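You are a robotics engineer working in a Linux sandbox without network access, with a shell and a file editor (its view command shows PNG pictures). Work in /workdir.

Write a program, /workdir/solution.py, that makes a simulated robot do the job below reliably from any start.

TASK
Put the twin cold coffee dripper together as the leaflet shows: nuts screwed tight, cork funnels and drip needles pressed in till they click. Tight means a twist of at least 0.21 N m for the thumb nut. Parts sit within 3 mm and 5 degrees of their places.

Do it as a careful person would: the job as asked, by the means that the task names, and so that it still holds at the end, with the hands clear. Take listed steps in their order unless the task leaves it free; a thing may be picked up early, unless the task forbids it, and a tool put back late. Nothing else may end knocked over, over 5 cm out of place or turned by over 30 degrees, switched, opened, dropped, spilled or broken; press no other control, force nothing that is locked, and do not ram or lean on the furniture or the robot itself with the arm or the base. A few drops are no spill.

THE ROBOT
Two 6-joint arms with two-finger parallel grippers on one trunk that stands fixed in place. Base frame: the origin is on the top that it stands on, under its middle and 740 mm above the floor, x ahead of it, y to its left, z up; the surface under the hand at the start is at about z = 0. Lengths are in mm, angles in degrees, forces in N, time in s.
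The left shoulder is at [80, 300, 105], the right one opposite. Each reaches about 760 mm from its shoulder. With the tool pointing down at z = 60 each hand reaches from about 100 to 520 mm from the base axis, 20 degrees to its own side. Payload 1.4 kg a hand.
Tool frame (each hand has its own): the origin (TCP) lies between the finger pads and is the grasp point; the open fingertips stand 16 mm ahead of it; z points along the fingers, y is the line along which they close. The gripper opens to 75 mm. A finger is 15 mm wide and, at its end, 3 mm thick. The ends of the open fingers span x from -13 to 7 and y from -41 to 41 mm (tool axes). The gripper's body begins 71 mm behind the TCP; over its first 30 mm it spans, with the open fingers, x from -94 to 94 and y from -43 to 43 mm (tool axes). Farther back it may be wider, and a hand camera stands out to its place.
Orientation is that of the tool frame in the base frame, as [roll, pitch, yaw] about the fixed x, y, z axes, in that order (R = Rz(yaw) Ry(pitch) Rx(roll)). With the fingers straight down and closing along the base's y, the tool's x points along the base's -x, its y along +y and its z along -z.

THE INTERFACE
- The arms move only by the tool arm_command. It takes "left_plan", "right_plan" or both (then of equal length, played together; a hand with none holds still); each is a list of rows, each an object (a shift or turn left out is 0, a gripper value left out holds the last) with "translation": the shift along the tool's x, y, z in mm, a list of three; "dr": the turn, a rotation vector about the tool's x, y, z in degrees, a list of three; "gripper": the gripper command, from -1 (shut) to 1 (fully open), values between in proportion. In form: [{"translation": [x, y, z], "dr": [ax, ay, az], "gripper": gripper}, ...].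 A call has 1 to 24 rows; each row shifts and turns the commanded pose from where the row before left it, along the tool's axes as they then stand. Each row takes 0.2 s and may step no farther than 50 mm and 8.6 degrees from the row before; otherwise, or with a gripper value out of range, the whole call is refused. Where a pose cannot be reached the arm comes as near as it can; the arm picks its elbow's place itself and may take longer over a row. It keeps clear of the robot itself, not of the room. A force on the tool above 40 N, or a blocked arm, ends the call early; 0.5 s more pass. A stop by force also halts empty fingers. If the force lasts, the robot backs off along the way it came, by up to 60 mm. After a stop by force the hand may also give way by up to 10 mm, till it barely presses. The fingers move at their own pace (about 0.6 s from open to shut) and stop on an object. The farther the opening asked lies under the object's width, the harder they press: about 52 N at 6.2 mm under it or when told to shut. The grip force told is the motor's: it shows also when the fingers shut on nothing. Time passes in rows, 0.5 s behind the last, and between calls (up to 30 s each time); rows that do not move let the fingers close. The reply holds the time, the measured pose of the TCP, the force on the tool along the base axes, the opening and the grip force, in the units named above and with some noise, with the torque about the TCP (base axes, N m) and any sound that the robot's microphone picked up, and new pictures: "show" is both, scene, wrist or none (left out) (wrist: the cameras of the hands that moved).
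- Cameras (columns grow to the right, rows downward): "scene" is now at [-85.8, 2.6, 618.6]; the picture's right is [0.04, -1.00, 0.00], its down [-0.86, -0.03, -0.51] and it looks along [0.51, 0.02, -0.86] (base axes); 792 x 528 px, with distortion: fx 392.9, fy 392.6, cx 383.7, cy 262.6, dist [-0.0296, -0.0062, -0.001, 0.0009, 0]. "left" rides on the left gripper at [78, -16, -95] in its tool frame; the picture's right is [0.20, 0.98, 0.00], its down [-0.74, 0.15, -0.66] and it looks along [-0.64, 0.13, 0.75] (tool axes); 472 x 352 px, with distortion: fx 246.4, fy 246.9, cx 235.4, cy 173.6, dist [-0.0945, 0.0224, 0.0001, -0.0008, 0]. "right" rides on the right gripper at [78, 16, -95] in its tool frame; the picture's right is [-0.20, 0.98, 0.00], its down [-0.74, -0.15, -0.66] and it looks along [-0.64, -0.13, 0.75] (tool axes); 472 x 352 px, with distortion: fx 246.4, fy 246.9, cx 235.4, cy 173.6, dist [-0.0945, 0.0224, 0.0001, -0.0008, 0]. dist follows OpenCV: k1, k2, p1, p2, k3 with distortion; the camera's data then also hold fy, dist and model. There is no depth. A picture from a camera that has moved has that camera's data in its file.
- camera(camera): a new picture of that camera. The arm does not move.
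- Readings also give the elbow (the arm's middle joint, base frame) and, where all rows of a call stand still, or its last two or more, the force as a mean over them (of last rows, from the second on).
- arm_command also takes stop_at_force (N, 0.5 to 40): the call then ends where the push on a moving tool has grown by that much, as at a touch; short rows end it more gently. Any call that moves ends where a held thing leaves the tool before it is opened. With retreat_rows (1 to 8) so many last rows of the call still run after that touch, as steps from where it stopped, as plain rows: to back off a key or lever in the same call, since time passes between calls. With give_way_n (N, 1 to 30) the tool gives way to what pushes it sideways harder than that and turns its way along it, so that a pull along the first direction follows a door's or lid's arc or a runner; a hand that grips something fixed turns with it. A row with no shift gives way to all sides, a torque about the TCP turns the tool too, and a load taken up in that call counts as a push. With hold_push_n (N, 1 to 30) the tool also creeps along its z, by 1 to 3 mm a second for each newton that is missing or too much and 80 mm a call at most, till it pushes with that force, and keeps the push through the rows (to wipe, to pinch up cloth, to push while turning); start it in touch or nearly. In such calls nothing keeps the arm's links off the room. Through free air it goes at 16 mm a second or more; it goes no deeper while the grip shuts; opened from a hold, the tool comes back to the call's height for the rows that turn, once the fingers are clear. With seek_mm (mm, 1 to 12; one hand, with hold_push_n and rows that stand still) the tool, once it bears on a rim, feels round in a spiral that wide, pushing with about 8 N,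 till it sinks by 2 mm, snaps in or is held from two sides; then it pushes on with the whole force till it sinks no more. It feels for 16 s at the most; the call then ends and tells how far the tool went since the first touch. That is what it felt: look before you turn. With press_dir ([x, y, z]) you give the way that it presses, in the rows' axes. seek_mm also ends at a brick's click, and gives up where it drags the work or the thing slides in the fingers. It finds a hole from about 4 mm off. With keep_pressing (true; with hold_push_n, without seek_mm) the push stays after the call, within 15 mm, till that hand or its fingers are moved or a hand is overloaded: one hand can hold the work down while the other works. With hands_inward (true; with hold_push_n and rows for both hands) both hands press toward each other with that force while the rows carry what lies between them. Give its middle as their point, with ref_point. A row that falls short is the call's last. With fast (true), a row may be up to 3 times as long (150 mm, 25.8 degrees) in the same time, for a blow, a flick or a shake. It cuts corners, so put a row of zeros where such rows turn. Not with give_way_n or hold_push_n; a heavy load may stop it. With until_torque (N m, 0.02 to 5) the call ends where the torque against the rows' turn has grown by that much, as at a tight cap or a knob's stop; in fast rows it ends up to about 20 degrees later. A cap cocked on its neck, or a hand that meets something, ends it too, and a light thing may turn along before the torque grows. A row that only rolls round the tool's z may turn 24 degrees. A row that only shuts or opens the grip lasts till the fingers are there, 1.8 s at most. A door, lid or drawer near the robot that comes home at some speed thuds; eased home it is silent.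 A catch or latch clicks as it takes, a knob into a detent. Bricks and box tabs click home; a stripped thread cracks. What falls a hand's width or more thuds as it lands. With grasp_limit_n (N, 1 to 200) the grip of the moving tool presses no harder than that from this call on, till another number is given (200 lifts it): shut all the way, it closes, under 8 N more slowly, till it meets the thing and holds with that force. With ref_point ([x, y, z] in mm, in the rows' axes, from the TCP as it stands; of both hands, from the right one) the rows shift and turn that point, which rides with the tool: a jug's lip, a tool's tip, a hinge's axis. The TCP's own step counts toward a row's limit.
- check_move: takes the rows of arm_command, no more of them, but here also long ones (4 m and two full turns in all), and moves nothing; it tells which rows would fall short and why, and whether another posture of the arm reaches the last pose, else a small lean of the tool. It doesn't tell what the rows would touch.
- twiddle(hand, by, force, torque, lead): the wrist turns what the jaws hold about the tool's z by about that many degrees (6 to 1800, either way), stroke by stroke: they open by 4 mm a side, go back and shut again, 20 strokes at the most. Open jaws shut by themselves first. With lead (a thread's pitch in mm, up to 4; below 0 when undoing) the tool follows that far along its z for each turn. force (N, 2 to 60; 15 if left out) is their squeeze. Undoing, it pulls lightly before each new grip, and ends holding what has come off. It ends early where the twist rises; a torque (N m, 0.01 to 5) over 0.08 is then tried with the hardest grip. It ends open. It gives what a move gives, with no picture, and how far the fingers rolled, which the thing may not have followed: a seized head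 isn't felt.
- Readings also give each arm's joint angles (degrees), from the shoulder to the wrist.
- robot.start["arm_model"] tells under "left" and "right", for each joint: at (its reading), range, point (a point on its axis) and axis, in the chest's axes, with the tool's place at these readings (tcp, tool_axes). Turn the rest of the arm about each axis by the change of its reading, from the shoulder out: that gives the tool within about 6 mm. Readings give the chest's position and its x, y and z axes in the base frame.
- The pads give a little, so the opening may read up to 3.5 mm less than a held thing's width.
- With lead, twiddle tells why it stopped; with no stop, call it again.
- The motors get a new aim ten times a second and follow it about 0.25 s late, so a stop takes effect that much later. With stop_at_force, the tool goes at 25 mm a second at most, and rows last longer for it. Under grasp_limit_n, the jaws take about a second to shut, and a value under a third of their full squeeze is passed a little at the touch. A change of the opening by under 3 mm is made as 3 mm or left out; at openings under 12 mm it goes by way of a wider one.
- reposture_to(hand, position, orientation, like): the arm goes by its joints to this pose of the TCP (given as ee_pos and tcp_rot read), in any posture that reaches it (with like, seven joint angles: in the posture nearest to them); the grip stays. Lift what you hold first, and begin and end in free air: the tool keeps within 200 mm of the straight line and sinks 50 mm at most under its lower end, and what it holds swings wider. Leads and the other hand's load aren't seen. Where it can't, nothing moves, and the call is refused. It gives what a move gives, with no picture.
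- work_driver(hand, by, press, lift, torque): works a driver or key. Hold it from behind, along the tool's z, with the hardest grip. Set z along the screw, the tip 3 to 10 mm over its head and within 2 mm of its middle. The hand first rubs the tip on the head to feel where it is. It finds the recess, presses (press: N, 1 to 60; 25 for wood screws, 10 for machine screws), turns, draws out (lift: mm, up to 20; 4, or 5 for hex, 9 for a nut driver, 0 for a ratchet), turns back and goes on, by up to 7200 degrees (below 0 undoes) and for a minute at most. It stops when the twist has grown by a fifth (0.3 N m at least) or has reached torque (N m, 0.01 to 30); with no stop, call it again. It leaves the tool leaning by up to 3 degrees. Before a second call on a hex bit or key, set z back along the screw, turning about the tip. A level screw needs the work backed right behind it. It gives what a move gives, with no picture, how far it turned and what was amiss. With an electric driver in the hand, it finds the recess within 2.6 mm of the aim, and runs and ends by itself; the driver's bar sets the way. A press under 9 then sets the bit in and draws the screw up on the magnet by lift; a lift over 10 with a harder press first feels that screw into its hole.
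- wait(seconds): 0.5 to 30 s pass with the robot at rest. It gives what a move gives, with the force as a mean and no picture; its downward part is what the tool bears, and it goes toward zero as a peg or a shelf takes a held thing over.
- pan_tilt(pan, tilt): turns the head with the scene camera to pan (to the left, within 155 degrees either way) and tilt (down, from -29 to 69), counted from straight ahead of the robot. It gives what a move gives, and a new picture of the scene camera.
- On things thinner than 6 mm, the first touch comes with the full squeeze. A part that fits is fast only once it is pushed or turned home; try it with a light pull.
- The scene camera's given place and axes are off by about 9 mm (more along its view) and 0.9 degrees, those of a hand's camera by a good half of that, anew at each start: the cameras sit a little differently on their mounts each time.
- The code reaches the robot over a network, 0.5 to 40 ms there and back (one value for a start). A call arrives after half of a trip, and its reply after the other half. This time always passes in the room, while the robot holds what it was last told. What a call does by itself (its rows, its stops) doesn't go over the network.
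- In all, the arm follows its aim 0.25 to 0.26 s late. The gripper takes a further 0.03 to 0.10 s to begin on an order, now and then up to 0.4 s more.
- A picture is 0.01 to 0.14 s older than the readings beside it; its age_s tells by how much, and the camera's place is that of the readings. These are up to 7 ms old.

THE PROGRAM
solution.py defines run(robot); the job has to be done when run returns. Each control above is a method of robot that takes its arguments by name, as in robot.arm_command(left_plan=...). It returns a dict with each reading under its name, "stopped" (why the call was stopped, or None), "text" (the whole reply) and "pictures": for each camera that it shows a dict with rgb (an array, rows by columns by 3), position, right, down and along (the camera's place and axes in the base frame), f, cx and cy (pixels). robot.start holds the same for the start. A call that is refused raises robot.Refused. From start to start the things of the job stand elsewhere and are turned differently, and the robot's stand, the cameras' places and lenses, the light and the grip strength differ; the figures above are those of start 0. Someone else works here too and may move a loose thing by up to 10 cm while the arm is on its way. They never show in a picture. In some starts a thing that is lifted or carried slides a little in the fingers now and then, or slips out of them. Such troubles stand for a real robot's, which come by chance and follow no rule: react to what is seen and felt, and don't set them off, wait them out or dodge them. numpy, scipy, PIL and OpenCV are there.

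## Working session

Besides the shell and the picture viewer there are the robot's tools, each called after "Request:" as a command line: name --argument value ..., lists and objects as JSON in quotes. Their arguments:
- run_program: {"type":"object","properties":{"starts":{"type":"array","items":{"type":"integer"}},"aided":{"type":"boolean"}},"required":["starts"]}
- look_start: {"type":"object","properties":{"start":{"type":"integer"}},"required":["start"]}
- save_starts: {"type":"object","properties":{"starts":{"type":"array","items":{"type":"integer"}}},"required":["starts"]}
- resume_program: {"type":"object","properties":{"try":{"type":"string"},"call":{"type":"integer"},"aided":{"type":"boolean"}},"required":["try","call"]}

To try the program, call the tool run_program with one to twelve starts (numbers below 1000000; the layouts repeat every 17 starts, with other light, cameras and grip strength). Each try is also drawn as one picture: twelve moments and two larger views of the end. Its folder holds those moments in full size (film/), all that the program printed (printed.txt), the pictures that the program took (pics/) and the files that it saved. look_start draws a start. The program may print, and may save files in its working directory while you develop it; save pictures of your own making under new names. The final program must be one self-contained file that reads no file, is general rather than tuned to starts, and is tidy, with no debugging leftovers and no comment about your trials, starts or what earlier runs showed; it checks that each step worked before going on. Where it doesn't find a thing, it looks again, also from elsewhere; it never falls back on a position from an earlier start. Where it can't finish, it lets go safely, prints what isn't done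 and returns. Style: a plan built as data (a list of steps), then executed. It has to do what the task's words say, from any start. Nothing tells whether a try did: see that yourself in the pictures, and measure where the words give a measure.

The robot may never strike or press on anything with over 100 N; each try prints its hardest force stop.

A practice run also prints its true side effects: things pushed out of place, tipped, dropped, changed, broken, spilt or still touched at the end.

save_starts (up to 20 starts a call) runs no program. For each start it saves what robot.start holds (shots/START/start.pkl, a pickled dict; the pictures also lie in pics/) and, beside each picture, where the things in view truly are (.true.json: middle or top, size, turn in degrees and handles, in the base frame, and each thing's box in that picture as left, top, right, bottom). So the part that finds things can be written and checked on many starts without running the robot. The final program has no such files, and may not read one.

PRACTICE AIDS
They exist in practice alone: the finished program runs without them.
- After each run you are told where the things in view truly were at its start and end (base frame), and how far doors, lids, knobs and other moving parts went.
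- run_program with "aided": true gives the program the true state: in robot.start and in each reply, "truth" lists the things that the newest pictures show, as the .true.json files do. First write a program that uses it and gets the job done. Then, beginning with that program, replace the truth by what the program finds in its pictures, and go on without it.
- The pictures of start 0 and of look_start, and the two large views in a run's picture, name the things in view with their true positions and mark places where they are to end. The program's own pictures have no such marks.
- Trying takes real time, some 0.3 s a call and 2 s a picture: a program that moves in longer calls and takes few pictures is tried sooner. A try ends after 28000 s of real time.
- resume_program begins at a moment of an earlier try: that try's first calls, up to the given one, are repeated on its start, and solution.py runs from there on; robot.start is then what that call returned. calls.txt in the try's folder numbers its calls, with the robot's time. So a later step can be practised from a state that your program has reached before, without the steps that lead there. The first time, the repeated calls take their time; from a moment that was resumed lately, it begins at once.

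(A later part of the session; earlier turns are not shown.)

```bash
cd /workdir; cat src/g_*.py src/h_*.py
```

```text
# ---------------------------------------------------------------------------
# Choosing the arm, and the way it holds a part
# ---------------------------------------------------------------------------
ANY_TURN = tuple(range(-180, 180, 10))
HALF_TURN = (0, 180)


@dataclass(frozen=True)
class Hold:
    """How the fingers take a kind of part."""
    height: float  # of the pads on the part
    depth: float  # of that place beyond the TCP
    width: float
    opening: float  # before and after the grip
    lift: float  # how far the part comes straight up from where it lay
    leans: tuple  # of the fingers against the part's axis, the best first
    proof: float = np.inf  # how much of a picture has to speak for it before the part counts as slid
    turns: tuple = ANY_TURN  # about its axis, that leave the part the same
    heading: float = 0.0
    cant: float = 0.0  # by how much the part may hang askew above its place
    aside: float = -1.5  # of the pads' place along the tool's x

    @property
    def pads(self):
        return np.array([self.aside, 0.0, self.depth])

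    def grasp(self, lean):
        """The tool's pose in the part's frame."""
        return tool_pose((0, 0, self.height), self.heading, lean) @ shift(*-self.pads)


HOLDS = {
    "flask": Hold(60, 4, 53.5, 75, 30, (15, 22, 8, 30, 38, 45, 52), 14),
    "cork": Hold(12, 10, 54.5, 75, 25, (10, 4, 16, 22), 7),
    "leg": Hold(90, 4, 15.5, 40, 22, (18, 14, 22, 10, 26, 30, 36), 4, HALF_TURN),
    "shelf": Hold(5, 10, 57.5, 75, 25, (25, 30, 20, 15, 10, 35), 15, HALF_TURN, heading=90, cant=8),
    "nut": Hold(11, 10, 26.5, 46, 25, (22, 16, 28, 10), 9),
    "cup": Hold(56, 4, 53.5, 75, 30, (28, 22, 35, 16, 42, 50), 8),
    "filter": Hold(54, 9, 11, 34, 25, (35, 28, 42, 22, 50, 56), 5),
    "tank": Hold(62, 4, 55.5, 75, 25, (35, 42, 28, 50, 56), 22),
    "needle": Hold(81, 9, 11, 34, 30, (50, 46, 54, 58, 62, 66), 7),
    "lid": Hold(13, 10, 54.5, 75, 25, (42, 39, 45, 36), 8),
    "lying leg": Hold(75, 11, 55, 75, 22, (), turns=HALF_TURN, heading=90),
    "cork's top": Hold(20, 16.5, 26, 26, 18, (10, 4, 16, 22, 28), aside=4.5),  # the fingertips stand on it
}


def staging_leans(source, target):
    """Leans for moving a part to a handier place, which share out between both ends by how much it is tilted there."""
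    middle = round((tilt_of(source) + tilt_of(target)) / 2)
    return tuple(dict.fromkeys(sign * (middle + more) for more in (10, 0, 5, 15, 20, -5, -10, 30, 38, 46, 54) for sign in (1, -1)))


def raised(pose, height):
    return shift(z=height) @ pose


@dataclass(frozen=True, eq=False)
class Berth:
    """A pose at which a part is taken or left, and what surrounds it there."""
    kind: str
    hold: Hold
    pose: np.ndarray
    lift: float  # how far the way up from there is straight
    obstacles: list
    clutter: Clutter
    close: list = ()  # things that the fingers are meant to come close to, the part itself first
    mates: list = None  # things that the part may touch as it is put there; None where it is only taken
    force: float = 0.0  # with which it is pressed home
    choices: dict = field(default_factory=dict, init=False)  # by arm and lean

    def way_up(self, arm, grasps):
        """Postures that lead up from here: straight up by the lift, then back along the fingers to a height for travelling."""
        hold = self.hold
        heights = np.linspace(0, self.lift, int(self.lift / 9) + 2)
        straight = [arm.eased(raised(self.pose @ grasps, height), hold.cant * (height > 0), hold.pads) for height in heights]
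        hanging = max(hold.height * self.pose[2, 2], 30 * (tilt_of(self.pose) > 45))
        end = np.full(grasps.shape[:-2] + (6,), np.nan)
        for extra in (0, 10, -10, 20, -20, 30):
            high = arm.leaning_out(straight[-1], extra, hold.pads)
            back = np.maximum(TRAVEL_ROOM[LOAD_HEIGHT] + hanging - high[..., 2, 3], 25) / np.maximum(-high[..., 2, 2], 0.5)
            high[..., :3, 3] -= back[..., None] * high[..., :3, 2]
            joints = arm.joints_for(high)
            end = np.where((np.isnan(end[..., 0]) & (arm.margin(joints) > 3))[..., None], joints, end)
        postures = arm.joints_for(np.array(straight))
        return np.stack([*postures, *np.linspace(postures[-1], end, SLANT_STEPS + 1)[1:]], -2)

    def merits(self, arm, grasps):
        """How good each of some grasps, which differ by a turn about the part's axis, is; far below zero where it will not do."""
        ways = self.way_up(arm, grasps)
        pressing = ways[:, 0] + self.force * arm.give(ways[:, 0], self.hold.pads)
        margin = np.minimum(arm.margin(ways).min(1), joint_margin(pressing))
        uneven = np.abs((self.pose @ grasps)[:, Z, Y])  # one finger is lower than the other
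        merits, usable = np.full(len(ways), -999.0), (margin > 2) & (uneven < 0.55)
        if usable.any():
            cargo = None if self.mates is None else apply(inv(grasps[0]), SHAPES[self.kind].surface)
            samples = ways[usable][:, [0, -SLANT_STEPS - 1, -4, -1]]
            clearance = Clearance(arm, self.obstacles, self.clutter, self.hold.opening, cargo, self.close, self.mates or ())
            things, body, room, height, _ = clearance(samples).min(1).T
            gap = np.minimum(things, height + CLOSE_BONUS)
            awkward = np.abs(samples[:, 0, 4:]) @ [0.04, 0.03] + 25 * uneven[usable]
            if self.force:
                awkward += 14 * np.maximum(arm.softness(samples[:, 0], self.hold.pads) - 4.5, 0)
            merits[usable] = (np.minimum(margin[usable], 8) + np.minimum(gap, 14) + 0.5 * np.minimum(body - 20, 0) + 0.3 * np.minimum(room, 25)
                              + 0.8 * np.minimum(room, 0) - awkward - 500 * ((gap < 4) | (body < -7) | (room < -50)))
        return merits

    def best(self, arm, grasp):
        """The best way for an arm to turn a grasp about the part's axis: its merit, and the turned grasp."""
        grasps = turn(Z, np.array(self.hold.turns, float)) @ grasp
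        merits = self.merits(arm, grasps)
        return merits.max(), grasps[merits.argmax()]

    def choice(self, arm, lean):
        if (arm, lean) not in self.choices:
            self.choices[arm, lean] = self.best(arm, self.hold.grasp(lean))
        return self.choices[arm, lean]

    def as_source(self):
        return replace(self, hold=HOLDS[self.kind] if tilt_of(self.pose) < 45 else self.hold, mates=None)


@dataclass(frozen=True)
class Carry:
    """One way to take a part so that it can be brought to another berth."""
    merit: float
    source: Berth = None
    target: Berth = None
    arm: Arm = None
    grasp: np.ndarray = None


SLANT_STEPS = 5
FULL_MERIT, NO_MERIT = 29.5, -100.0  # of a berth that leaves nothing to be desired, and of one that will not do
GOOD_MERIT = 10.0  # of a carry that needs no stop on the way


def best_carry(sources, target, arms, staging=False):
    """The best way to bring one of the parts to the target, preferring the first arm; it has no arm where there is none."""
    leans = staging_leans(sources[0].pose, target.pose) if staging else target.hold.leans
    options = sorted(((0.4 if staging else 1.4) * number + 3 * rank, rank, lean) for rank in range(len(arms)) for number, lean in enumerate(leans))
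    best = Carry(NO_MERIT)
    for cost, rank, lean in options:
        for source in sources if 2 * FULL_MERIT - cost > best.merit + 2 else ():
            merit, grasp = source.choice(arms[rank], lean)
            if merit + FULL_MERIT - cost > best.merit + 2:
                merit += target.choice(arms[rank], lean)[0] - cost
                best = max(best, Carry(merit, source, target, arms[rank], grasp), key=lambda carry: carry.merit)
    return best


# ---------------------------------------------------------------------------
# The plan
# ---------------------------------------------------------------------------
@dataclass(frozen=True)
class Seat:
    """Where a kind of part goes, with heights counted from the table or, for the way in, from the seat."""
    places: tuple  # distances to the left of the base's middle
    height: float
    rims: tuple  # where the part meets the rims that it has to pass
    holder: str  # the part that it moves with
    play: float  # by how much it may stand off there
    beside: tuple = ()  # kinds of parts that the fingers come close to
    pecks: int = 7  # tries at a rim before it is taken anew
    shove: float = 3.0  # N that may help it past a rim
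    lead: float = 0.0  # by how much the part would land short of its place, along the hand's heading
    stop: float = 0.0  # where the fingers let go
    rest: float = 0.0  # where it then stays till it is fastened
    fastening: str = None  # the action that fastens it
    force: float = 0.0  # N that the arm has to be good for in that
    handle: str = None  # how it is held for that, if not as it is carried


STATIONS, POSTS = (STATION, -STATION), (POST, -POST)
STUD_HEIGHT = 130.0  # of the middle of a leg's stud over its foot
SEATS = {
    "flask": Seat(STATIONS, 19, (5,), "base", 0.8, shove=4, lead=0.7),
    "cork": Seat(STATIONS, 83.5, (7.5,), "flask", 0.3, ("flask",), stop=5, rest=1.5, fastening="press", force=22, handle="cork's top"),
    "leg": Seat(POSTS, 8, (16,), "shelf", 0.6, shove=6, lead=1.0),
    "shelf": Seat((0.0,), 126, (26,), "base", 2.0, ("leg",), shove=4),
    "nut": Seat(POSTS, 136, (16,), "leg", 0.2, ("shelf", "leg"), stop=6, rest=6, fastening="tighten"),
    "cup": Seat(STATIONS, 118, (18,), "shelf", 0.6, ("nut", "shelf"), lead=-0.3),
    "filter": Seat(STATIONS, 140, (46,), "cup", 0.6, ("shelf", "cup"), lead=0.6),
    "tank": Seat(STATIONS, 179, (24, 7), "cup", 0.8, ("shelf", "filter", "cup")),
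    "needle": Seat(STATIONS, 212, (62, 16), "tank", 0.3, ("cup", "tank"), pecks=20, shove=0, lead=0.5, rest=1, fastening="press", force=18),
    "lid": Seat(STATIONS, 267, (34, 7.5), "tank", 0.4, ("needle", "tank"), lead=-0.6, stop=5),
}


@dataclass(frozen=True)
class Step:
    action: str  # a method of Job
    kind: str
    place: float

    @property
    def key(self):
        return self.kind, self.place

    def __str__(self):
        side = "left " if self.place > 0 else "right " if self.place < 0 else ""
        return f"{self.action} the {side}{self.kind}"


def build_plan():
    """The steps in the order of the leaflet."""
    return [Step(action, kind, place) for kind, seat in SEATS.items() for place in seat.places for action in ("fit", seat.fastening) if action]


class Sighting:
    """The dripper as a hand's camera sees it, with each part standing off its holder as the picture tells."""

    ARM_SPREAD = np.array([2.5, 2.5, 2, 0.35, 0.35, 0.35])

    def __init__(self, world, view, step):
        self.world, self.key = world, step.key
        self.frame = shift(*world.seat(*self.key)[:3, 3])
        self.copies = {thing: copy(thing) for thing in world.things}
        self.parts = {key: thing for key, thing in world.fitted.items() if key[1] * step.place >= 0}
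        self.fixtures = [thing for thing in world.things if thing.kind in ("base", "leg rack", "needle rack")]
        self.keys = list({*self.parts, self.key})
        plays = [SEATS[key[0]].play * (1 if key in self.parts else 0.3) for key in self.keys]
        shown, scene = [self.copies[thing] for thing in self.fixtures + list(self.parts.values())], list(self.copies.values())
        start = align([view], shown, scene, self.frame, self.ARM_SPREAD, (4,), search=True)
        spread = np.r_[self.ARM_SPREAD, np.outer(plays, [1, 1, 0.15]).ravel()]
        pairs = [(view.suited_to(thing.kind), thing) for thing in shown]
        adjust(pairs, scene, self.assign, spread, (5, 4, 3, 2, 1.5), np.r_[start, np.zeros(3 * len(plays))])
        DEV("locate", difference(self.common, np.eye(4), self.frame[:3, 3]), overall_agreement(view, shown, scene), {key: offset[:2] for key, offset in self.offsets.items() if norm(offset) > 0.4})
        DEV("view", "seat", view, shown, scene)

    def assign(self, values):
        self.common = self.frame @ nudge(values[:6]) @ inv(self.frame)
        self.offsets = dict(zip(self.keys, values[6:].reshape(-1, 3)))
        for thing in self.fixtures:
            self.copies[thing].pose = self.common @ thing.pose
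        for key, thing in self.parts.items():
            motion = self.motion(*key)
            if thing.kind == "leg":  # its foot stays in the slot
                stud = thing.foot + STUD_HEIGHT * UP
                motion = nudge(np.r_[0, 0, 0, np.degrees(np.cross(UP, apply(motion, stud) - stud) / STUD_HEIGHT)], thing.foot)
            self.copies[thing].pose = self.common @ motion @ thing.pose

    def motion(self, kind, place):
        """How a part stands off from where it belongs on the base."""
        key = kind, place * (kind != "shelf")
        if key not in self.offsets:
            return np.eye(4)
        seat, (x, y, yaw) = self.world.seat(*key), self.offsets[key]
        return self.motion(SEATS[kind].holder, place) @ seat @ standing(x, y, 0, yaw) @ inv(seat)

    def seat(self):
        return self.common @ self.motion(*self.key) @ self.world.seat(*self.key)
```

```bash
cd /workdir; cat src/i_*.py
```

```text
# ---------------------------------------------------------------------------
# Getting about, and looking around
# ---------------------------------------------------------------------------
CAMERA_DOUBT = [2, 2, 2, 0.3, 0.3, 0.3]  # how far off a calibrated camera may still be
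BORNE_OUT = 0.85  # the share of its usual credit that an examined part needs


class Workplace:
    """The robot at its table. One arm works at a time; the other is parked behind its shoulder."""

    def __init__(self, robot):
        self.robot, self.world = robot, World()
        self.arms = [Arm(robot, name) for name in SIDES]
        self.head = Head(robot, self.arms)

    @property
    def arm(self):
        return self.arms[0]

    def use(self, arm):
        if arm is not self.arm:
            self.park()
            self.arms.reverse()

    def park(self):
        self.go(PARKED[self.arm.side], rest=0)

    def clearance(self, arm, opening=FULL_OPENING):
        cargo = apply(arm.grip, arm.load.shape.surface) if arm.load else None
        return Clearance(arm, self.world.things, self.world.clutter, arm.opening if arm.load else max(opening, arm.opening), cargo)

    def go(self, posture, opening=None, **options):
        """Take the arm to a posture by a free way, halting briefly at each corner."""
        route = find_route(self.arm.aim, posture, self.clearance(self.arm, opening or 0))
        DEV("route", len(route), posture)
        self.arm.bias = np.zeros(6)
        return self.arm.follow(np.repeat(route, 2, 0)[:-1], opening, **options)

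    def go_and_look(self, posture, opening=None):
        return self.arm.view(self.go(posture, opening, rest=2, show="wrist"))

    def viewpoint(self, arm, target, distance, postures=(), eyes=()):
        """The best posture from which a hand's camera sees a place, and its merit; unlike some postures, and away from some eyes."""
        grids = np.meshgrid(np.arange(0, 360, 20.0), [20.0, 35.0, 50.0, 65.0, 80.0], np.arange(0, 360, 30.0))
        azimuth, elevation, roll = (grid.ravel() for grid in grids)
        clearance, sights = self.clearance(arm), shift(*target) @ turn(Z, azimuth) @ turn(Y, 90 + elevation)
        for further in (0, 50, 100):
            cameras = sights @ shift(z=-distance - further) @ turn(Z, roll) @ turn(X, -15)
            joints = arm.joints_for(cameras @ inv(arm.mount))
            merits = 0.5 * elevation - 0.03 * travel(joints, arm.aim) - 0.2 * further
            if len(postures):
                merits += 0.6 * np.min([np.minimum(norm((joints - other)[:, 3:], axis=1), 70) for other in postures], 0)
            if len(eyes):
                merits += 70 * np.min([np.minimum(norm(sights[:, :3, 2] - (target - eye) / norm(target - eye), axis=1), 0.8) for eye in eyes], 0)
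            usable = np.flatnonzero((arm.margin(joints) > 4) & (elevation > 30 - 0.1 * target[2]))
            for k in usable[np.argsort(-merits[usable])]:
                hidden = any(thing.hides(target[None], cameras[k, :3, 3])[0] for thing in self.world.things + ROBOT_BODY
                             if thing.distance(target) > 0)
                if not hidden and (clearance(joints[k]) > TRAVEL_ROOM + 15).all():
                    return merits[k], joints[k]
        return NO_MERIT, None

    def look_at(self, target, distance, earlier=()):
        """A picture of a place by the hand that is better placed for it, from another side than earlier ones; None where there is none."""
        options = [(*self.viewpoint(arm, target, distance, eyes=[view.eye for view in earlier]), arm) for arm in self.arms]
        merit, posture, arm = max(options, key=lambda option: option[0] + 12 * (option[2] is self.arm))
        if posture is not None:
            self.use(arm)
            return self.go_and_look(posture, FULL_OPENING)

    def look_from_head(self, target):
        self.park()
        view = self.head.look(np.degrees(np.arctan2(target[1], target[0] + 40)))
        locate_camera(view, self.world.things, self.world.base.foot, CAMERA_DOUBT)
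        return view

    def survey(self):
        """Find out where things are, and where the hands and cameras truly are."""
        world = self.world
        for arm in self.arms:
            mounted = arm.find_camera_mount(self.robot.start)
            arm.resync()
            arm.follow([np.r_[arm.aim[0], TRAVEL_POSTURE[1:]], np.r_[90 * arm.side, TRAVEL_POSTURE[1:]], PARKED[arm.side]], FULL_OPENING)
            if not mounted:
                arm.find_camera_mount(self.robot.camera(camera=arm.name))
        pan, tilt = self.robot.start["head pan, tilt"]
        views = [self.head.look(pan + aside, tilt) for aside in (0, -35, 35)]
        overview = next((view for view in views if world.find_fixtures(view)), None)
        if overview is None:
            raise Trouble("the base, the shelf and the racks are not all to be seen")
        world.find_missing(overview)
        fit_together([overview], world.things, [self.head], (3, 2, 1.5))
        for view in views:
            if view is not overview:
                view.pose = self.head.camera(view.reading)
                locate_camera(view, world.things, world.base.foot, CAMERA_DOUBT)
                world.find_missing(view)
        world.overviews = views
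        world.map_clutter()
        DEV("view", "overview", overview, world.things, world.things)
        close_ups = []
        for arm in sorted(self.arms, key=lambda arm: arm.side * world.base.foot[1]):
            self.use(arm)
            close_ups += self.calibration_views()
        fit_together([overview] + close_ups, world.things, [self.head, *self.arms], (4, 3, 2, 2, 1.5, 1.5))
        for view in views:
            if view is not overview:
                locate_camera(view, world.things, world.base.foot, CAMERA_DOUBT)
        for view in close_ups:
            DEV("view", "calibration", view, world.things, world.things)
            world.find_missing(view)
        self.search(views + close_ups)
        world.map_clutter()
        world.surveyed = {thing.kind: thing.pose for thing in world.things if thing.kind in FIXTURES}
        DEV("world", self)

    def calibration_views(self):
        """Calibrate the arm at work on three views of the base from different sides."""
        arm, things, target = self.arm, self.world.things, self.world.base.foot + 20 * UP
        views, tried = [], []
        for distance in (340, 300, 260, 320, 280, 340):
            _, posture = self.viewpoint(arm, target, distance, tried)
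            if posture is None:
                continue
            tried.append(posture)
            view = self.go_and_look(posture)
            locate_camera(view, things, target, [9, 9, 6, 1.5, 1.5, 1.5] if views else [26, 26, 14, 4, 4, 4])
            DEV("calibration", arm.name, overall_agreement(view, things, things))
            if overall_agreement(view, things, things) > 0.3:
                views.append(view)
                calibrate(arm, views)
            if len(views) == 3:
                return views
        raise Trouble(f"the {arm.name} hand's camera does not make out the base")

    def search(self, views=()):
        """Look around for the missing parts; if one has been lost, there first, and also for fallen ones."""
        world, views, tried, doubted = self.world, list(views), [], []
        for number in range(16):
            missing = world.missing(SEATS)
            if not missing:
                break
            if world.lost_at is not None and number == 1:
                view = self.look_from_head(world.lost_at)
            else:
                place = world.lost_at if world.lost_at is not None and number == 0 else world.next_look(missing, views, tried)
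                tried.append(np.r_[place[:2], world.level_at(place) + 15])
                DEV("search", missing, tried[-1])
                view = self.look_at(tried[-1], 230, views[-2:])
            if view:
                views.append(view)
                world.find_missing(view)
                DEV("view", "search", view, world.things, world.things)
                for kind in world.missing(SEATS) if world.lost_at is not None else ():
                    self.follow_up(world.find_fallen(view, kind), doubted)
        world.searched = True

    def follow_up(self, finds, doubted):
        """Examine the likeliest of some finds that have not been doubted before, and keep the first that is borne out."""
        for _ in range(2):
            glimpse, find = next((item for item in finds if all(norm(item[1].middle - place) > 20 for place in doubted)), (0, None))
            if find:
                doubted.append(find.middle)
                seen, credit = self.examine(find)
                if max(credit, 1.1 * np.sqrt(max(credit, 0) * glimpse)) > BORNE_OUT:
                    return self.world.things.append(seen)

    def examine(self, thing):
        """A copy of a part as pictures from two sides show it, and its credit as a share of that which makes a find sure."""
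        others, views = [other for other in self.world.things if other is not thing], []
        top = np.r_[thing.middle[:2], apply(thing.pose, thing.shape.surface)[:, 2].max() - 2]
        for _ in range(2):
            view = self.look_at(top, 150 + 0.6 * thing.shape.extent, views)
            if view:
                locate_camera(view, others, top, CAMERA_DOUBT)
                views.append(view)
        if not views:
            raise Trouble(f"neither hand's camera gets a view of the {thing.kind}")
        seen = fit_freely(views, thing, others)
        credit = overall_credit(views, seen, others)
        DEV("examined", thing.kind, thing.middle, seen.middle, tilt_of(seen.pose), credit)
        DEV("truth", self.arm, seen)
        [DEV("view", "examine", view, [seen], others) for view in views]
        return seen, credit / sure(thing.kind)
```

```bash
cd /workdir; cat src/f_*.py
```

```text
# ---------------------------------------------------------------------------
# What stands where
# ---------------------------------------------------------------------------
# Things that lie ready in a fixed arrangement: the height at which each stands, and what it holds.
FIXTURES = {
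    "base": (0, []),
    "shelf": (12, []),
    "leg rack": (0, [("leg", shift(0, side * 50, 4)) for side in (1, -1)]),
    "needle rack": (0, [("needle", shift(0, side * 28, 8)) for side in (1, -1)]),
}
LOOSE_KINDS = ("tank", "cork", "filter", "lid", "flask", "cup", "nut")  # these stand on the bare table
FLAT_KINDS = (*FIXTURES, "shelf rest")
SURE = {"cup": 0.46, "flask": 0.28, "leg": 0.46, "tank": 0.42}  # credit from which a find counts, where it is less than usual
VIEW_WOBBLE = [0.6, 0.6, 0.6, 0.12, 0.12, 0.12]  # how far one view may be from what its carrier tells


def sure(kind):
    return SURE.get(kind, 0.58)


def vacant(places, things, gap):
    """Which places on the table are at least so far from the things."""
    free = np.ones(len(places), bool)
    for thing in things:
        free &= thing.distance(places * [1, 1, 0] + UP * (thing.foot[2] + 0.6 * thing.shape.height)) > gap
    return free


def fit_together(views, things, carriers, reaches, move_things=True):
    """Fit the errors of the cameras' carriers, and the places of the things, to all the views at once."""
    poses = [thing.pose for thing in things]
    freedoms = [[15, 15] + [2] * (not thing.shape.round) for thing in things] if move_things else []
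    spreads = [carrier.ERROR_SPREAD for carrier in carriers] + [VIEW_WOBBLE] * len(views) + freedoms
    ends = np.cumsum([len(spread) for spread in spreads])
    last = [None] * len(spreads)

    def assign(values):
        parts = np.split(values, ends[:-1])
        changed = [not np.array_equal(part, old) for part, old in zip(parts, last)]
        last[:] = parts
        for carrier, errors in zip(carriers, parts):
            carrier.errors = errors
        for k, view in enumerate(views, len(carriers)):
            if changed[k] or any(changed[:len(carriers)]):
                view.pose = view.carrier.camera(view.reading) @ nudge(parts[k])
        for k, (thing, pose, _) in enumerate(zip(things, poses, freedoms), len(carriers) + len(views)):
            if changed[k]:
                thing.pose = pose @ standing(*parts[k][:2], 0, *parts[k][2:])

    start = np.zeros(ends[-1])
    start[:ends[len(carriers) - 1]] = np.concatenate([carrier.errors for carrier in carriers])
    pairs = [(view, thing) for view in views for thing in things if len(view.visible_edges(thing, things)[0]) > 10]
    if pairs:
        adjust(pairs, things, assign, np.concatenate(spreads), reaches, start)


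def overall_agreement(view, things, others):
    """The share of all the things' edges that a view bears out."""
    shares, counts = np.transpose([view.agreement(thing, others) for thing in things])
    return shares @ counts / max(counts.sum(), 150)


def locate_camera(view, things, target, spread):
    """Correct the pose of a view by the things that it shows, which lie around a target."""
    poses = [thing.pose for thing in things]
    frame = shift(*target - view.eye) @ view.pose
    step = align([view], things, things, frame, spread, (5, 4, 3, 2), search=True)
    for thing, pose in zip(things, poses):
        thing.pose = pose
    view.pose = inv(frame @ nudge(step) @ inv(frame)) @ view.pose


def calibrate(arm, views):
    """Set an arm's errors so that they explain where its camera was found to be."""
    def misfit(errors):
        arm.errors = errors
        offs = [difference(view.pose, arm.camera(view.reading), view.eye + 300 * view.pose[:3, 2]) for view in views]
        return np.r_[(np.array(offs) / [2, 2, 2, 0.5, 0.5, 0.5]).ravel(), errors / arm.ERROR_SPREAD]

    arm.errors = least_squares(misfit, arm.errors, max_nfev=8).x


def bare_table(view, things):
    """Which pixels show nothing but the table, and which tell nothing because something known is in front."""
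    light, red, blue = cv2.split(cv2.GaussianBlur(view.colours(things), (0, 0), 1.5))
    odd = (np.abs(red) > 0.04) | (np.abs(blue) > 0.05) | (blue - red > 0.04) | (light < -0.7) | (light > 0.4)
    odd |= norm(cv2.GaussianBlur(view.grain, (0, 0), 1.0), axis=2) > 0.5
    known = copy(view)
    known.masked = view.masked.copy()
    for thing in things + ROBOT_BODY[1:]:
        known.mask_hull(apply(thing.pose, thing.shape.surface), 7)
    covered = known.masked > 0
    wide = cv2.morphologyEx(np.uint8(~odd | covered), cv2.MORPH_OPEN, cv2.getStructuringElement(cv2.MORPH_ELLIPSE, (15, 15)))
    return (cv2.dilate(wide * ~covered, np.ones((5, 5))) > 0) & ~covered, covered


class Clutter:
    """Whatever else stands on the table: columns on the places that are not bare, as high as they could be."""

    CELL, CORNER, COUNT = 10.0, np.array([0.0, -900.0, 0.0]), (86, 181, 46)
    TALLEST = 190.0  # in the working area; behind it the leaflets rise higher, leaning back
    BACK, SLOPE = 510.0, 2.2

    def __init__(self, views, things, furniture):
        self.furniture = furniture  # things of a known shape that count as clutter
        points = self.CORNER + self.CELL * np.moveaxis(np.indices(self.COUNT), 0, -1)
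        clear, seen = np.zeros((2, *self.COUNT), bool)
        for view in views:
            bare, covered = bare_table(view, things)
            pixels, shown = view.spots(points)
            clear |= shown & (sample(np.float32(bare), pixels) > 0.5)
            seen |= shown & (sample(np.float32(covered), pixels) < 0.5)
        x, height = points[:, :1, :1, 0], points[..., 2]
        taken = ndimage.binary_opening(seen[..., 0] & ~clear[..., 0] & (x[..., 0] > 50), np.ones((3, 3)))
        taken |= ndimage.binary_closing(taken, np.ones((1, 14))) & ~clear[..., 0] & (x[..., 0] > self.BACK)
        possible = taken[..., None] & ~clear & (height <= np.where(x > self.BACK, self.SLOPE * (x - self.BACK), self.TALLEST))
        solid = np.cumsum(possible[..., ::-1], -1)[..., ::-1] > 0
        for thing in furniture:
            solid |= thing.distance(points) < 0
        self.field = self.CELL * (ndimage.distance_transform_edt(~solid) - ndimage.distance_transform_edt(solid))

    def near(self, points, reach):
        return points[..., 0] > 0

    def distance(self, points):
        index = np.moveaxis((points - self.CORNER) / self.CELL, -1, 0)
        return ndimage.map_coordinates(self.field, index, order=1, mode="nearest") - self.CELL / 2


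class World:
    """The things on the table, as far as they have been seen."""

    def __init__(self):
        self.things = []
        self.hints = []  # (credit, thing, eye) for places that deserve a closer look
        self.lost_at = None  # where the last thing went missing
        self.searched = True  # since then
        self.overviews = []  # scene views from before anything was touched
        self.first_seen = []  # the things as they stood when they were found
        self.surveyed = {}  # the poses of the fixtures at the end of the survey, by kind
        self.clutter = None
        self.fitted = {}  # by kind and place

    def of_kind(self, kind):
        return [thing for thing in self.things if thing.kind == kind]

    @property
    def base(self):
        return self.of_kind("base")[0]

    def seat(self, kind, place):
        return self.base.pose @ shift(0, place, SEATS[kind].height)

    def missing(self, kinds=LOOSE_KINDS):
        return [kind for kind in kinds if len(self.of_kind(kind)) < len(SEATS[kind].places)]

    def level_at(self, place):
        """The height of the top of whatever is under a place."""
        heights = np.arange(0, place[2], 3.0)
        column = np.c_[np.tile(place[:2], (len(heights), 1)), heights]
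        return heights[np.min([thing.distance(column) for thing in self.things], 0) < 4].max(initial=0.0)

    def on_base(self, thing):
        return self.base.distance(thing.middle * [1, 1, 0] + 10 * UP) < 10

    def astray(self, thing):
        """Whether a part that is not fitted lies in the way, or does not stand straight."""
        return tilt_of(thing.pose) > 0.5 or self.on_base(thing)

    def near_base(self, places, reach=500):
        return np.abs(apply(inv(self.base.pose), places)[..., 1]) < reach

    def add(self, thing):
        self.things.append(thing)
        self.first_seen.append(thing if thing.kind in FIXTURES else copy(thing))

    def lose(self, thing):
        DEV("lost", thing.kind, thing.foot)
        self.things.remove(thing)
        self.lost_at, self.searched, self.hints = thing.middle, False, []

    def map_clutter(self):
        self.clutter = Clutter(self.overviews, self.first_seen, self.find_stand())

    def find_stand(self):
        """The wire stand of the kit to the left, which is too airy to show as clutter; in a list that is empty if it is not there."""
        frame = Thing("frame", self.base.pose @ shift(y=420), Shape([Block(53, 53, 0, 135)]))
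        align(self.overviews, [frame], self.first_seen, frame.pose, [25, 25, 0, 0, 0, 2], search=True)
        DEV("stand", inv(self.base.pose)[:2] @ frame.pose[:, 3], [view.bears_out(frame, self.first_seen) for view in self.overviews])
        return [Thing("pump stand", frame.pose)] * any(view.bears_out(frame, self.first_seen) > 0.25 for view in self.overviews)

    def find_fixtures(self, view):
        """Add the fixtures that a scene view shows; tells whether all are known now."""
        colours = view.colours(self.things)
        for kind, (z, contents) in FIXTURES.items():
            if self.of_kind(kind):
                continue
            if kind == "base":
                yaws, wanted = np.arange(-45, 46, 3.0), on_table
            else:
                yaws = yaw_of(self.base.pose) + np.arange(-24, 25, 3.0)
                wanted = lambda places: self.near_base(places) & vacant(places, self.things, 15)
            finds = find(view, colours, kind, [standing(0, 0, z, yaw) for yaw in yaws], wanted, self.things, most=3)
            DEV("fixture", kind, [(score, thing.foot) for score, thing in finds])
            if not finds or finds[0][0] < 0.5:
                return False
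            fixture = finds[0][1]
            for thing in [fixture] + [Thing(name, fixture.pose @ place) for name, place in contents]:
                self.add(thing)
            fit_together([view], self.things, [view.carrier], (3, 2, 1.5))
        return True

    def find_missing(self, view):
        """Add the loose things that a view shows and that are not known yet; a faint one has to be seen from two sides."""
        colours = view.colours(self.things) if self.missing() else None
        for kind in self.missing():
            wanted = lambda places: self.near_base(places) & vacant(places, self.things + ROBOT_BODY, 12)
            for credit, thing in find(view, colours, kind, [np.eye(4)], wanted, self.things):
                if credit < 0.6 * sure(kind) or not vacant(thing.foot[None], self.things, 12)[0]:
                    continue
                hinted = any(other.kind == kind and norm(other.foot - thing.foot) < 12 and norm(eye - view.eye) > 80 for _, other, eye in self.hints)
                if (hinted or credit > sure(kind)) and kind in self.missing():
                    DEV("found", kind, thing.foot, credit)
                    self.add(thing)
                else:
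                    self.hints.append((credit / sure(kind), thing, view.eye))

    def find_fallen(self, view, kind):
        """What in a view could be a missing part, wherever and however it has come to rest, with its share of a sure credit; best first."""
        colours = view.colours(self.things)

        def free(middles):
            room = np.min([thing.distance(middles) for thing in self.things + ROBOT_BODY], 0)
            return (room > 3) & view.unhidden(middles, opaque(self.things))

        finds = find(view, colours, kind, all_stances(kind, 0), free, self.things)
        for flat in self.things:
            top = flat.foot[2] + flat.shape.height
            if flat.kind in FLAT_KINDS and flat.distance(np.r_[self.lost_at[:2], top]) < 70:
                over = lambda middles: free(middles) & (flat.distance(middles * [1, 1, 0] + top * UP) < 3)
                finds += find(view, colours, kind, all_stances(kind, top), over, self.things, most=3)
        homes = [self.of_kind(rack)[0].pose @ place for rack in FIXTURES for held, place in FIXTURES[rack][1] if held == kind]
        for pose in homes + [self.seat(kind, place) for place in SEATS[kind].places]:
            if all(norm(pose[:3, 3] - other.foot) > 20 for other in self.of_kind(kind)):
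                thing = Thing(kind, pose)
                finds.append((refit(view.suited_to(kind), likeness(colours, kind), thing, self.things) or 0.0, thing))
        finds.sort(key=lambda item: -item[0])
        DEV("fallen", kind, [(round(credit, 2), thing.middle, round(tilt_of(thing.pose))) for credit, thing in finds[:4]])
        return [(credit / sure(kind), thing) for credit, thing in finds if credit > 0.6 * sure(kind)]

    def review(self, view, things):
        """Bring the places of things up to date with a view, and lose those that are gone; tells whether all were as known."""
        colours, as_known = view.colours(self.things), True
        for thing in things:
            trial = copy(thing)
            others = [other for other in self.things if other is not thing]
            if view.unhidden(apply(thing.pose, LOOKS[thing.kind].probes), others).mean() < 0.7:
                continue
            credit = refit(view.suited_to(thing.kind), likeness(colours, thing.kind), trial, others, spread=5)
            DEV("review", thing.kind, thing.foot, trial.foot - thing.foot, credit)
            if credit is not None and credit > 0.6 * sure(thing.kind):
                as_known &= norm(trial.foot - thing.foot) < 8
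                thing.pose = trial.pose
            elif credit is not None and credit < 0.4 * sure(thing.kind):
                as_known = False
                self.lose(thing)
        return as_known

    def next_look(self, kinds, views, tried):
        """Where to look for missing things: at the best hint, or where the views show least of the table."""
        for _, thing, _ in sorted(self.hints, key=lambda hint: -hint[0]):
            if thing.kind in kinds and vacant(thing.foot[None], self.things, 12)[0] and all(norm(place - thing.foot) > 40 for place in tried):
                return thing.foot
        places = np.array([(x, y, 10) for x in range(30, 700, 20) for y in range(-780, 781, 20)], float)
        places = places[self.near_base(places, 420) & vacant(places, self.things + ROBOT_BODY, 20)]
        looks = sum(view.unhidden(places, self.things) * min(1, 450 / norm(view.eye - places, axis=1).min()) for view in views)
        looks = looks + sum(norm(places - place, axis=1) < 70 for place in tried)
        need = np.exp(-3.0 * looks) * np.where(self.clutter.distance(places) > -25, 1, 0.02)
        if self.lost_at is not None:
            need *= 1 + 40 * np.exp(-(norm((places - self.lost_at)[:, :2], axis=1) / 120) ** 4)
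        return places[(np.exp(-norm(places[:, None] - places, axis=2) / 60) @ need).argmax()]
```

```bash
cd /workdir; cat src/e_*.py; cat dev/harness.py
```

```text
# ---------------------------------------------------------------------------
# Finding things in a picture by their colour and their edges
# ---------------------------------------------------------------------------
def ring(radius, *heights):
    return np.array([(radius * np.cos(a), radius * np.sin(a), z) for z in heights for a in np.arange(0, 2 * np.pi, 0.9)])


def strips(x, y, z):
    return np.array([(a, b, z) for a in (-x, x) for b in np.linspace(-y, y, 4)], float)


@dataclass(frozen=True)
class Look:
    """Points on a thing, and the colour that they show in the terms of View.colours()."""
    probes: np.ndarray
    colour: tuple
    spread: tuple
    brass: bool = False


BRASS_GLINT = (0.45, 0.08, 0.45), (0.25, 0.12, 0.25)
LOOKS = {
    "base": Look(strips(42, 132, 24), (-0.41, -0.01, -0.01), (0.15, 0.03, 0.03)),
    "shelf": Look(strips(24, 122, 10), (-0.38, 0.24, 0.17), (0.25, 0.07, 0.08)),
    "leg rack": Look(strips(28, 25, 18), (-0.20, 0.27, 0.44), (0.30, 0.06, 0.12)),
    "needle rack": Look(strips(9, 38, 24), (-0.17, 0.27, 0.43), (0.30, 0.06, 0.12)),
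    "leg": Look(ring(4, 35, 95), (-1.05, 0.32, 0.30), (0.45, 0.09, 0.10)),
    "needle": Look(ring(2, 78), (-0.90, 1.17, 0.14), (0.50, 0.35, 0.20)),
    "tank": Look(ring(18, 25, 75), (-0.75, -0.33, -0.29), (0.35, 0.12, 0.12)),
    "cork": Look(ring(19, 15), (0.07, 0.235, 0.435), (0.25, 0.05, 0.07)),
    "filter": Look(ring(16, 3), (-0.30, 0.23, 0.82), (0.35, 0.07, 0.25), brass=True),
    "nut": Look(ring(8, 15), (-0.20, 0.22, 0.87), (0.55, 0.08, 0.22), brass=True),
    "lid": Look(ring(19, 15), (-0.88, 0.02, 0.0), (0.35, 0.05, 0.05)),
    "cup": Look(ring(17, 30, 55), (-0.30, 0.008, 0.01), (0.70, 0.025, 0.035)),
    "flask": Look(ring(16, 12, 50), (-0.17, -0.038, 0.03), (0.25, 0.02, 0.025)),
}


def likeness(colours, kind):
    look = LOOKS[kind]
    shades = [(look.colour, look.spread)] + [BRASS_GLINT] * look.brass
    return np.exp(-0.5 * np.min([(((colours - np.float32(mean)) / np.float32(spread)) ** 2).sum(-1) for mean, spread in shades], 0))


def candidates(view, tint, kind, stance, places, tiles):
    """The best place in each tile of the picture for a thing in one stance, as (score, pose)."""
    probes = apply(stance, LOOKS[kind].probes)
    keep = np.flatnonzero(sum(sample(tint, view.project(places + probe)) for probe in probes[::3]) > 0.25 * len(probes[::3]))
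    colour = sample(tint, view.project(places[keep, None] + probes)).mean(1)
    keep, colour = keep[colour > 0.3], colour[colour > 0.3]
    found = []
    for tile in np.unique(tiles[keep]):
        here = tiles[keep] == tile
        spots = places[keep[here]]
        middle = spots.mean(0)
        thing = Thing(kind, shift(*middle) @ stance)
        spacing = max(thing.shape.extent / 14, 4 * norm(middle - view.eye) / view.focal[0])
        points, directions = thing.edges(view.eye, spacing)
        scores = view.alignment(points + (spots - middle)[:, None], view.normals(points, directions)).mean(1) * np.sqrt(colour[here])
        found.append((scores.max(), shift(*spots[scores.argmax()]) @ stance))
    return found


def credit_for(view, tint, thing, others):
    """From 0 to 1, how well a picture bears a thing out; None if too little of it shows."""
    probes = apply(thing.pose, LOOKS[thing.kind].probes)
    shown = view.unhidden(probes, others)
    if shown.mean() < 0.4 or len(view.visible_edges(thing, others)[0]) < 12:
        return None
    colour = sample(tint, view.project(probes[shown])).mean()
    return view.bears_out(thing, others) * max(colour, 0.12) ** 0.25  # in the hand's shadow the colour tells little


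def opaque(things, but=None):
    return [thing for thing in things if thing is not but and not thing.shape.clear]


def refit(view, tint, thing, others, spread=4.0):
    """Move a thing onto its edges, keeping its level, and tell its credit."""
    others, level = opaque(others, thing), thing.foot[2]
    if credit_for(view, tint, thing, others) is None:
        return None
    align([view], [thing], others, shift(*thing.middle), [spread, spread, min(spread * thing.shape.extent / 60, 5), 0, 0, 3 * thing.directed],
          (4, 3, 2, 1.5), search=spread > 4)
    credit, sight = credit_for(view, tint, thing, others), thing.middle - view.eye
    thing.pose = shift(*(level - thing.foot[2]) * np.r_[sight[:2] / min(sight[2], -0.5 * norm(sight)), 1]) @ thing.pose
    return credit


def find(view, colours, kind, stances, wanted, others, most=6):
    """Things of a kind that the picture shows with their middles where wanted() holds, best first, as (credit, thing)."""
    view, tint = view.suited_to(kind), likeness(colours, kind)
    pixels = view.pixel_grid(2)
    pixels = pixels[sample(cv2.dilate(tint, np.ones((15, 15))), pixels) > 0.2]
    found, levels = [], {}
    for stance in stances if len(pixels) else ():
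        middle = apply(stance, LOOKS[kind].probes.mean(0)).round()
        if middle[2] not in levels:
            middles = view.on_level(pixels, middle[2])
            keep = on_table(middles)
            keep[keep] = wanted(middles[keep]) & view.shows(middles[keep])
            levels[middle[2]] = middles[keep], (pixels[keep] // 48) @ [1, 100]
        middles, tiles = levels[middle[2]]
        found += candidates(view, tint, kind, stance, middles - middle, tiles)
    things = []
    for score, pose in sorted(found, key=lambda item: -item[0]):
        if len(things) < most and all(norm(pose[:3, 3] - thing.foot) > 15 for thing in things):
            things.append(Thing(kind, pose))
    return sorted([(refit(view, tint, thing, others) or 0.0, thing) for thing in things], key=lambda item: -item[0])


def pinpoint(views, thing, others):
    """The pose of a thing in terms of the arm that took some pictures of it, whose idea of the table's level may be off."""
    seen = thing.close_up()
    align([view.suited_to(thing.kind) for view in views], [seen], [other for other in others if other is not thing],
          shift(*thing.middle), [3, 3, 1.2, 0, 0, 2 * thing.directed], (4, 3, 2, 1.5), search=thing.shape.clear)
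    DEV("pinpoint", seen.foot - thing.foot)
    return seen.pose


# ---------------------------------------------------------------------------
# Things that have fallen, or have slid between the fingers
# ---------------------------------------------------------------------------
FALLEN_TILTS = {"flask": (90,), "leg": (90,), "nut": (90,), "cup": (74, 90), "filter": (107,), "tank": (90,), "needle": (91.5,)}


def resting(kind, tilt, yaw, level=0.0):
    """The pose of a thing that rests on a level, with its middle over the origin."""
    thing = Thing(kind, turn(Z, yaw) @ turn(X, tilt))
    return shift(*-thing.middle[:2], level - apply(thing.pose, thing.shape.surface)[:, 2].min() * (tilt > 0)) @ thing.pose


def all_stances(kind, level):
    """The ways in which a thing may have come to rest."""
    shape = SHAPES[kind]
    step = 5 if shape.extent > 100 else 10
    return ([resting(kind, 0, yaw, level) for yaw in range(0, 1 if shape.round else 180, step)]
            + [resting(kind, tilt, yaw, level) for tilt in FALLEN_TILTS.get(kind, ()) for yaw in range(0, 360, step)])


def closed_end(view, thing):
    """Above zero where a glass vessel is more tinted at its foot, as it is by its bottom, than at its mouth."""
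    discs = [apply(thing.pose, np.vstack([ring(radius, z) for radius in (5, 10, 15, 19)])) for z in (1, thing.shape.height - 1)]
    if not all(view.shows(disc).mean() > 0.5 for disc in discs):
        return 0.0
    colours, tint = view.colours([])[..., 1:], np.array(LOOKS[thing.kind].colour[1:])
    foot, mouth = (np.median(sample(colours, view.project(disc[view.shows(disc)])) @ tint) / (tint @ tint) for disc in discs)
    return foot - mouth


def fit_freely(views, thing, others):
    """A copy of a thing in the pose that fits some pictures best: tilted as it is thought to be, unless it clearly is not."""
    views, frame, trials = [view.suited_to(thing.kind) for view in views], shift(*thing.middle), []
    for yaw in (0,) if thing.upright else (0, 180):  # a lying thing may be the other way round
        for spread, trust in ([4, 4, 1.5, 0, 0, 4 * thing.directed], 1.08), ([4, 4, 4, 4, 4, 4], 1), ([7, 7, 8, 12, 12, 6], 1):
            trial = thing.close_up(frame @ turn(Z, yaw) @ inv(frame) @ thing.pose)
            align(views, [trial], others, frame, np.minimum(spread, 700 / thing.shape.extent), (4, 3, 2, 1.5), search=True)
            support = sum(view.support(trial, others) for view in views)
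            tint = sum(closed_end(view, trial) for view in views if thing.shape.clear and not thing.upright)
            trials.append((trust * (support + 60) + 40 * tint, trial))
            DEV("free", yaw, trial.middle, tilt_of(trial.pose), support, tint)
    return Thing(thing.kind, max(trials, key=lambda trial: trial[0])[1].pose)


def overall_credit(views, thing, others):
    credits = [credit_for(view.suited_to(thing.kind), likeness(view.colours(others), thing.kind), thing, opaque(others)) for view in views]
    return np.mean([credit for credit in credits if credit is not None] or [0.0])


def find_slide(view, thing, pads, others):
    """A copy of a held thing where it would be had it slid down or swung between the pads, and what speaks for that."""
    view, axis, across = view.suited_to(thing.kind), thing.pose[:3, 2], pads[:3, 1]
    frame = shift(*pads[:3, 3])
    frame[:3, :3] = Rotation.from_matrix(np.c_[np.cross(across, axis), across, axis]).as_matrix()
    reach = min(34, thing.shape.height + 6 - (pads[:3, 3] - thing.foot) @ axis)
    steps = np.array([(aside, 0, -down, 0, swing, 0) for aside in (-2, 0, 2) for down in np.arange(-4, max(reach, 4)) for swing in range(-14, 15, 2)])
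    rates = view.rate(*thing.edges(view.eye, np.clip(thing.shape.extent / 50, 1.2, 3)), frame, steps, 1.0)

    def slight(step):
        return (np.abs(step[..., 2]) < 2.8) & (np.abs(step[..., 4]) < 3.5)

    def fitted(choice):
        start = steps[np.where(choice, rates, -np.inf).argmax()]
        choice &= norm((steps - start) / [5, 1, 3, 1, 5, 1], axis=1) > 1
        trial = Thing(thing.kind, frame @ nudge(start) @ inv(frame) @ thing.pose)
        step = start + align([view], [trial], others, frame, [0.6, 0.5, 0.6, 0.5, 1, 0.5], (2, 1.5))
        return view.support(trial, others), step, trial

    steady, others_left = fitted(slight(steps)), ~slight(steps)
    support, step, slid = max((fitted(others_left) for _ in range(3)), key=lambda fit: fit[0])
    DEV("inhand", steady[1], steady[0], step, support)
    return slid, 0.0 if slight(step) else support - steady[0]
import pickle,time,sys,os,traceback
np.set_printoptions(precision=2,suppress=True,linewidth=250)
NAMES={'coffee flask':'flask','cork funnel':'cork','dripper leg':'leg','dripper shelf':'shelf','thumb nut':'nut','grounds cup':'cup','mesh filter':'filter','water tank':'tank','drip needle':'needle','tank lid':'lid'}
class Log:
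    def __init__(s,r,n=0): s.r=r; s.start=r.start; s.Refused=r.Refused; s.f=open('log.txt','w'); s.n=n; s.k=0; s.t0=time.time(); s.truth=[]; s.clock=0; s.y0=0
    def __getattr__(s,n):
        def f(**k):
            t=time.time()
            try: o=getattr(s.r,n)(**k)
            except s.r.Refused as e: s.say('  REFUSED',n,e);raise
            s.n+=1;s.clock=o.get('clock',s.clock)
            if o.get('pictures'): s.truth=o.get('truth',[])
            h='left' if 'left_plan' in k or k.get('hand')=='left' or k.get('camera')=='left' else 'right'
            extra={a:b for a,b in o.items() if not a.startswith(('left_','right_','chest','head','text','truth','pictures','clock','left joints','right joints')) and b is not None}
            s.say(f"  #{s.n} {n} {h} t={o.get('clock')} real={time.time()-t:.1f} rows={len(k.get(h+'_plan',[]))} F={o.get(h+'_contact_force')} w={o.get(h+'_grip_width')} {extra or ''}")
            return o
        return f
    def say(s,*a): print(*[round(x,2) if isinstance(x,float) else x for x in a],file=s.f,flush=True)
def draw(view,things,others=None,S=2,col=(0,255,0),img=None):
    if img is None: img=cv2.resize(view.rgb,None,fx=S,fy=S,interpolation=cv2.INTER_CUBIC)
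    for t in things:
        P,_=view.visible_edges(t,things if others is None else others,5)
        for u in view.project(P): cv2.circle(img,tuple(np.round(((u+.5)*S-.5)*8).astype(int)),7,col,-1,cv2.LINE_AA,3)
    return img
class Pk(pickle.Pickler):
    def persistent_id(s,o):
        if o is LOG: return ('log',)
        if isinstance(o,type) and globals().get(o.__name__) is o and o.__module__==Thing.__module__: return ('cls',o.__name__)
        if isinstance(o,Shape):
            for k,v in SHAPES.items():
                if v is o: return ('shape',k)
        if isinstance(o,View): return ('none',)
class Upk(pickle.Unpickler):
    def persistent_load(s,p): return LOG if p[0]=='log' else globals()[p[1]] if p[0]=='cls' else SHAPES[p[1]] if p[0]=='shape' else None
def DEV(tag,*a):
    if tag=='view':
        name,view,things,others=a;LOG.k+=1;f=f'v{LOG.k:03d}_{name}.jpg';cv2.imwrite(f,np.ascontiguousarray(draw(view,things,others)[...,::-1]),[1,88]);LOG.say('   pic',f)
    elif tag=='truth':
        arm,th=a;c=[t for t in LOG.truth if NAMES.get(t['name'])==th.kind];mid=apply(th.pose,[0,0,th.shape.height/2])
        if c:
            t=min(c,key=lambda t:norm(np.array(t['centre'])-mid));LOG.say('   truth',th.kind,t['centre'],t['foot_top_z'],'tilt',t['tilt'],'yaw',t['yaw'],'| believed-true',mid[:2]-t['centre'][:2],round(th.foot[2]-t['foot_top_z'][0],1),'tilt',round(tilt_of(th.pose),1))
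    elif tag=='world':
        LOG.y0=a[0].world.base.foot[1]
        for t in a[0].world.things: LOG.say('   thing',t.kind,t.foot,round(yaw_of(t.pose),1))
        for x in a[0].arms: LOG.say('   errors',x.name,x.errors)
    elif tag=='step':
        job,step=a;f=f'state_{LOG.n}.pkl';c=job.world.clutter;c.field=c.field.astype(np.float16);Pk(open(f,'wb')).dump((job,step));c.field=c.field.astype(float)
        LOG.say('STEP',str(step),f,'sim',LOG.clock,'real',round(time.time()-LOG.t0))
    else: LOG.say(tag,*a)
_run=run
def run(robot):
    global LOG
    conf=eval(open('/workdir/dev/conf.txt').read());LOG=Log(robot)
    try:
        if isinstance(conf.get('resume'),list):
            clock=lambda f:float([l for l in open('/workdir/runs/'+f.split('/')[0]+'/log.txt') if l.startswith('STEP') and f.split('/')[1] in l][0].split()[-3])
            conf['resume']=min(conf['resume'],key=lambda f:abs(clock(f)-robot.start['clock']))
        if conf.get('resume'):
            LOG.n=int(conf['resume'].split('_')[-1][:-4]);job,step=Upk(open('/workdir/runs/'+conf['resume'],'rb')).load();job.world.clutter.field=job.world.clutter.field.astype(float);job.world.clutter.__dict__.setdefault('furniture',[]);job.__dict__.setdefault('slides',[]);job.world.__dict__.setdefault('surveyed',{t.kind:t.pose for t in job.world.first_seen});job.world.hints=[]
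            for a in job.arms: a.__dict__.setdefault('hold',a.load and HOLDS[a.load.kind])
            plan=build_plan();plan=plan[plan.index(step):][:conf.get('steps',99)]
            if conf.get('exp'): exec(open('/workdir/dev/'+conf['exp']).read(),dict(globals(),job=job,step=step))
            else:
                for st in plan: job.attempt(st)
                job.withdraw()
        else:
            if conf.get('steps'):
                full=build_plan();globals()['build_plan']=lambda:full[:conf['steps']]
            LOG.say('cwd',os.getcwd());dice=np.random.default_rng(int(abs(robot.start['left_ee_pos'][0])*10+abs(robot.start['right_ee_pos'][2])*1e4))
            if dice.random()<conf.get('inspect',0):
                old=Job.seems_seated;Job.seems_seated=lambda *a:old(*a) and False
            if conf.get('drop'):
                todo=[k for k in conf['drop'] if dice.random()<conf.get('share',1)];send=Arm.send
                def dropping(self,aims,openings,show='none',**o):
                    if self.load and not openings and len(aims)>7 and self.load.kind in todo and dice.random()<0.4:
                        todo.remove(self.load.kind);k=int(dice.integers(4,len(aims)))
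                        send(self,aims[:k],{k-3:min(self.opening+7,75)});send(self,[self.aim]*3,{0:0});LOG.say('NOTE dropped',self.load.kind,self.load.foot,self.reply.get('heard'))
                        raise Trouble('dropped for practice')
                    return send(self,aims,openings,show,**o)
                Arm.send=dropping
            _run(LOG)
    except Exception: LOG.say('CRASH',traceback.format_exc());print('CRASH',traceback.format_exc()[-300:])
    if not conf.get('resume'): LOG.pan_tilt(pan=float(np.degrees(np.arctan2(LOG.y0,450))),tilt=48.)
    LOG.say('FINAL',[(NAMES.get(t['name'],t['name']),t['centre'],t['tilt']) for t in LOG.truth])
    LOG.say('END sim',LOG.clock,'real',round(time.time()-LOG.t0),'cpu',round(time.process_time()),'rss',__import__('resource').getrusage(0).ru_maxrss//1024)
```

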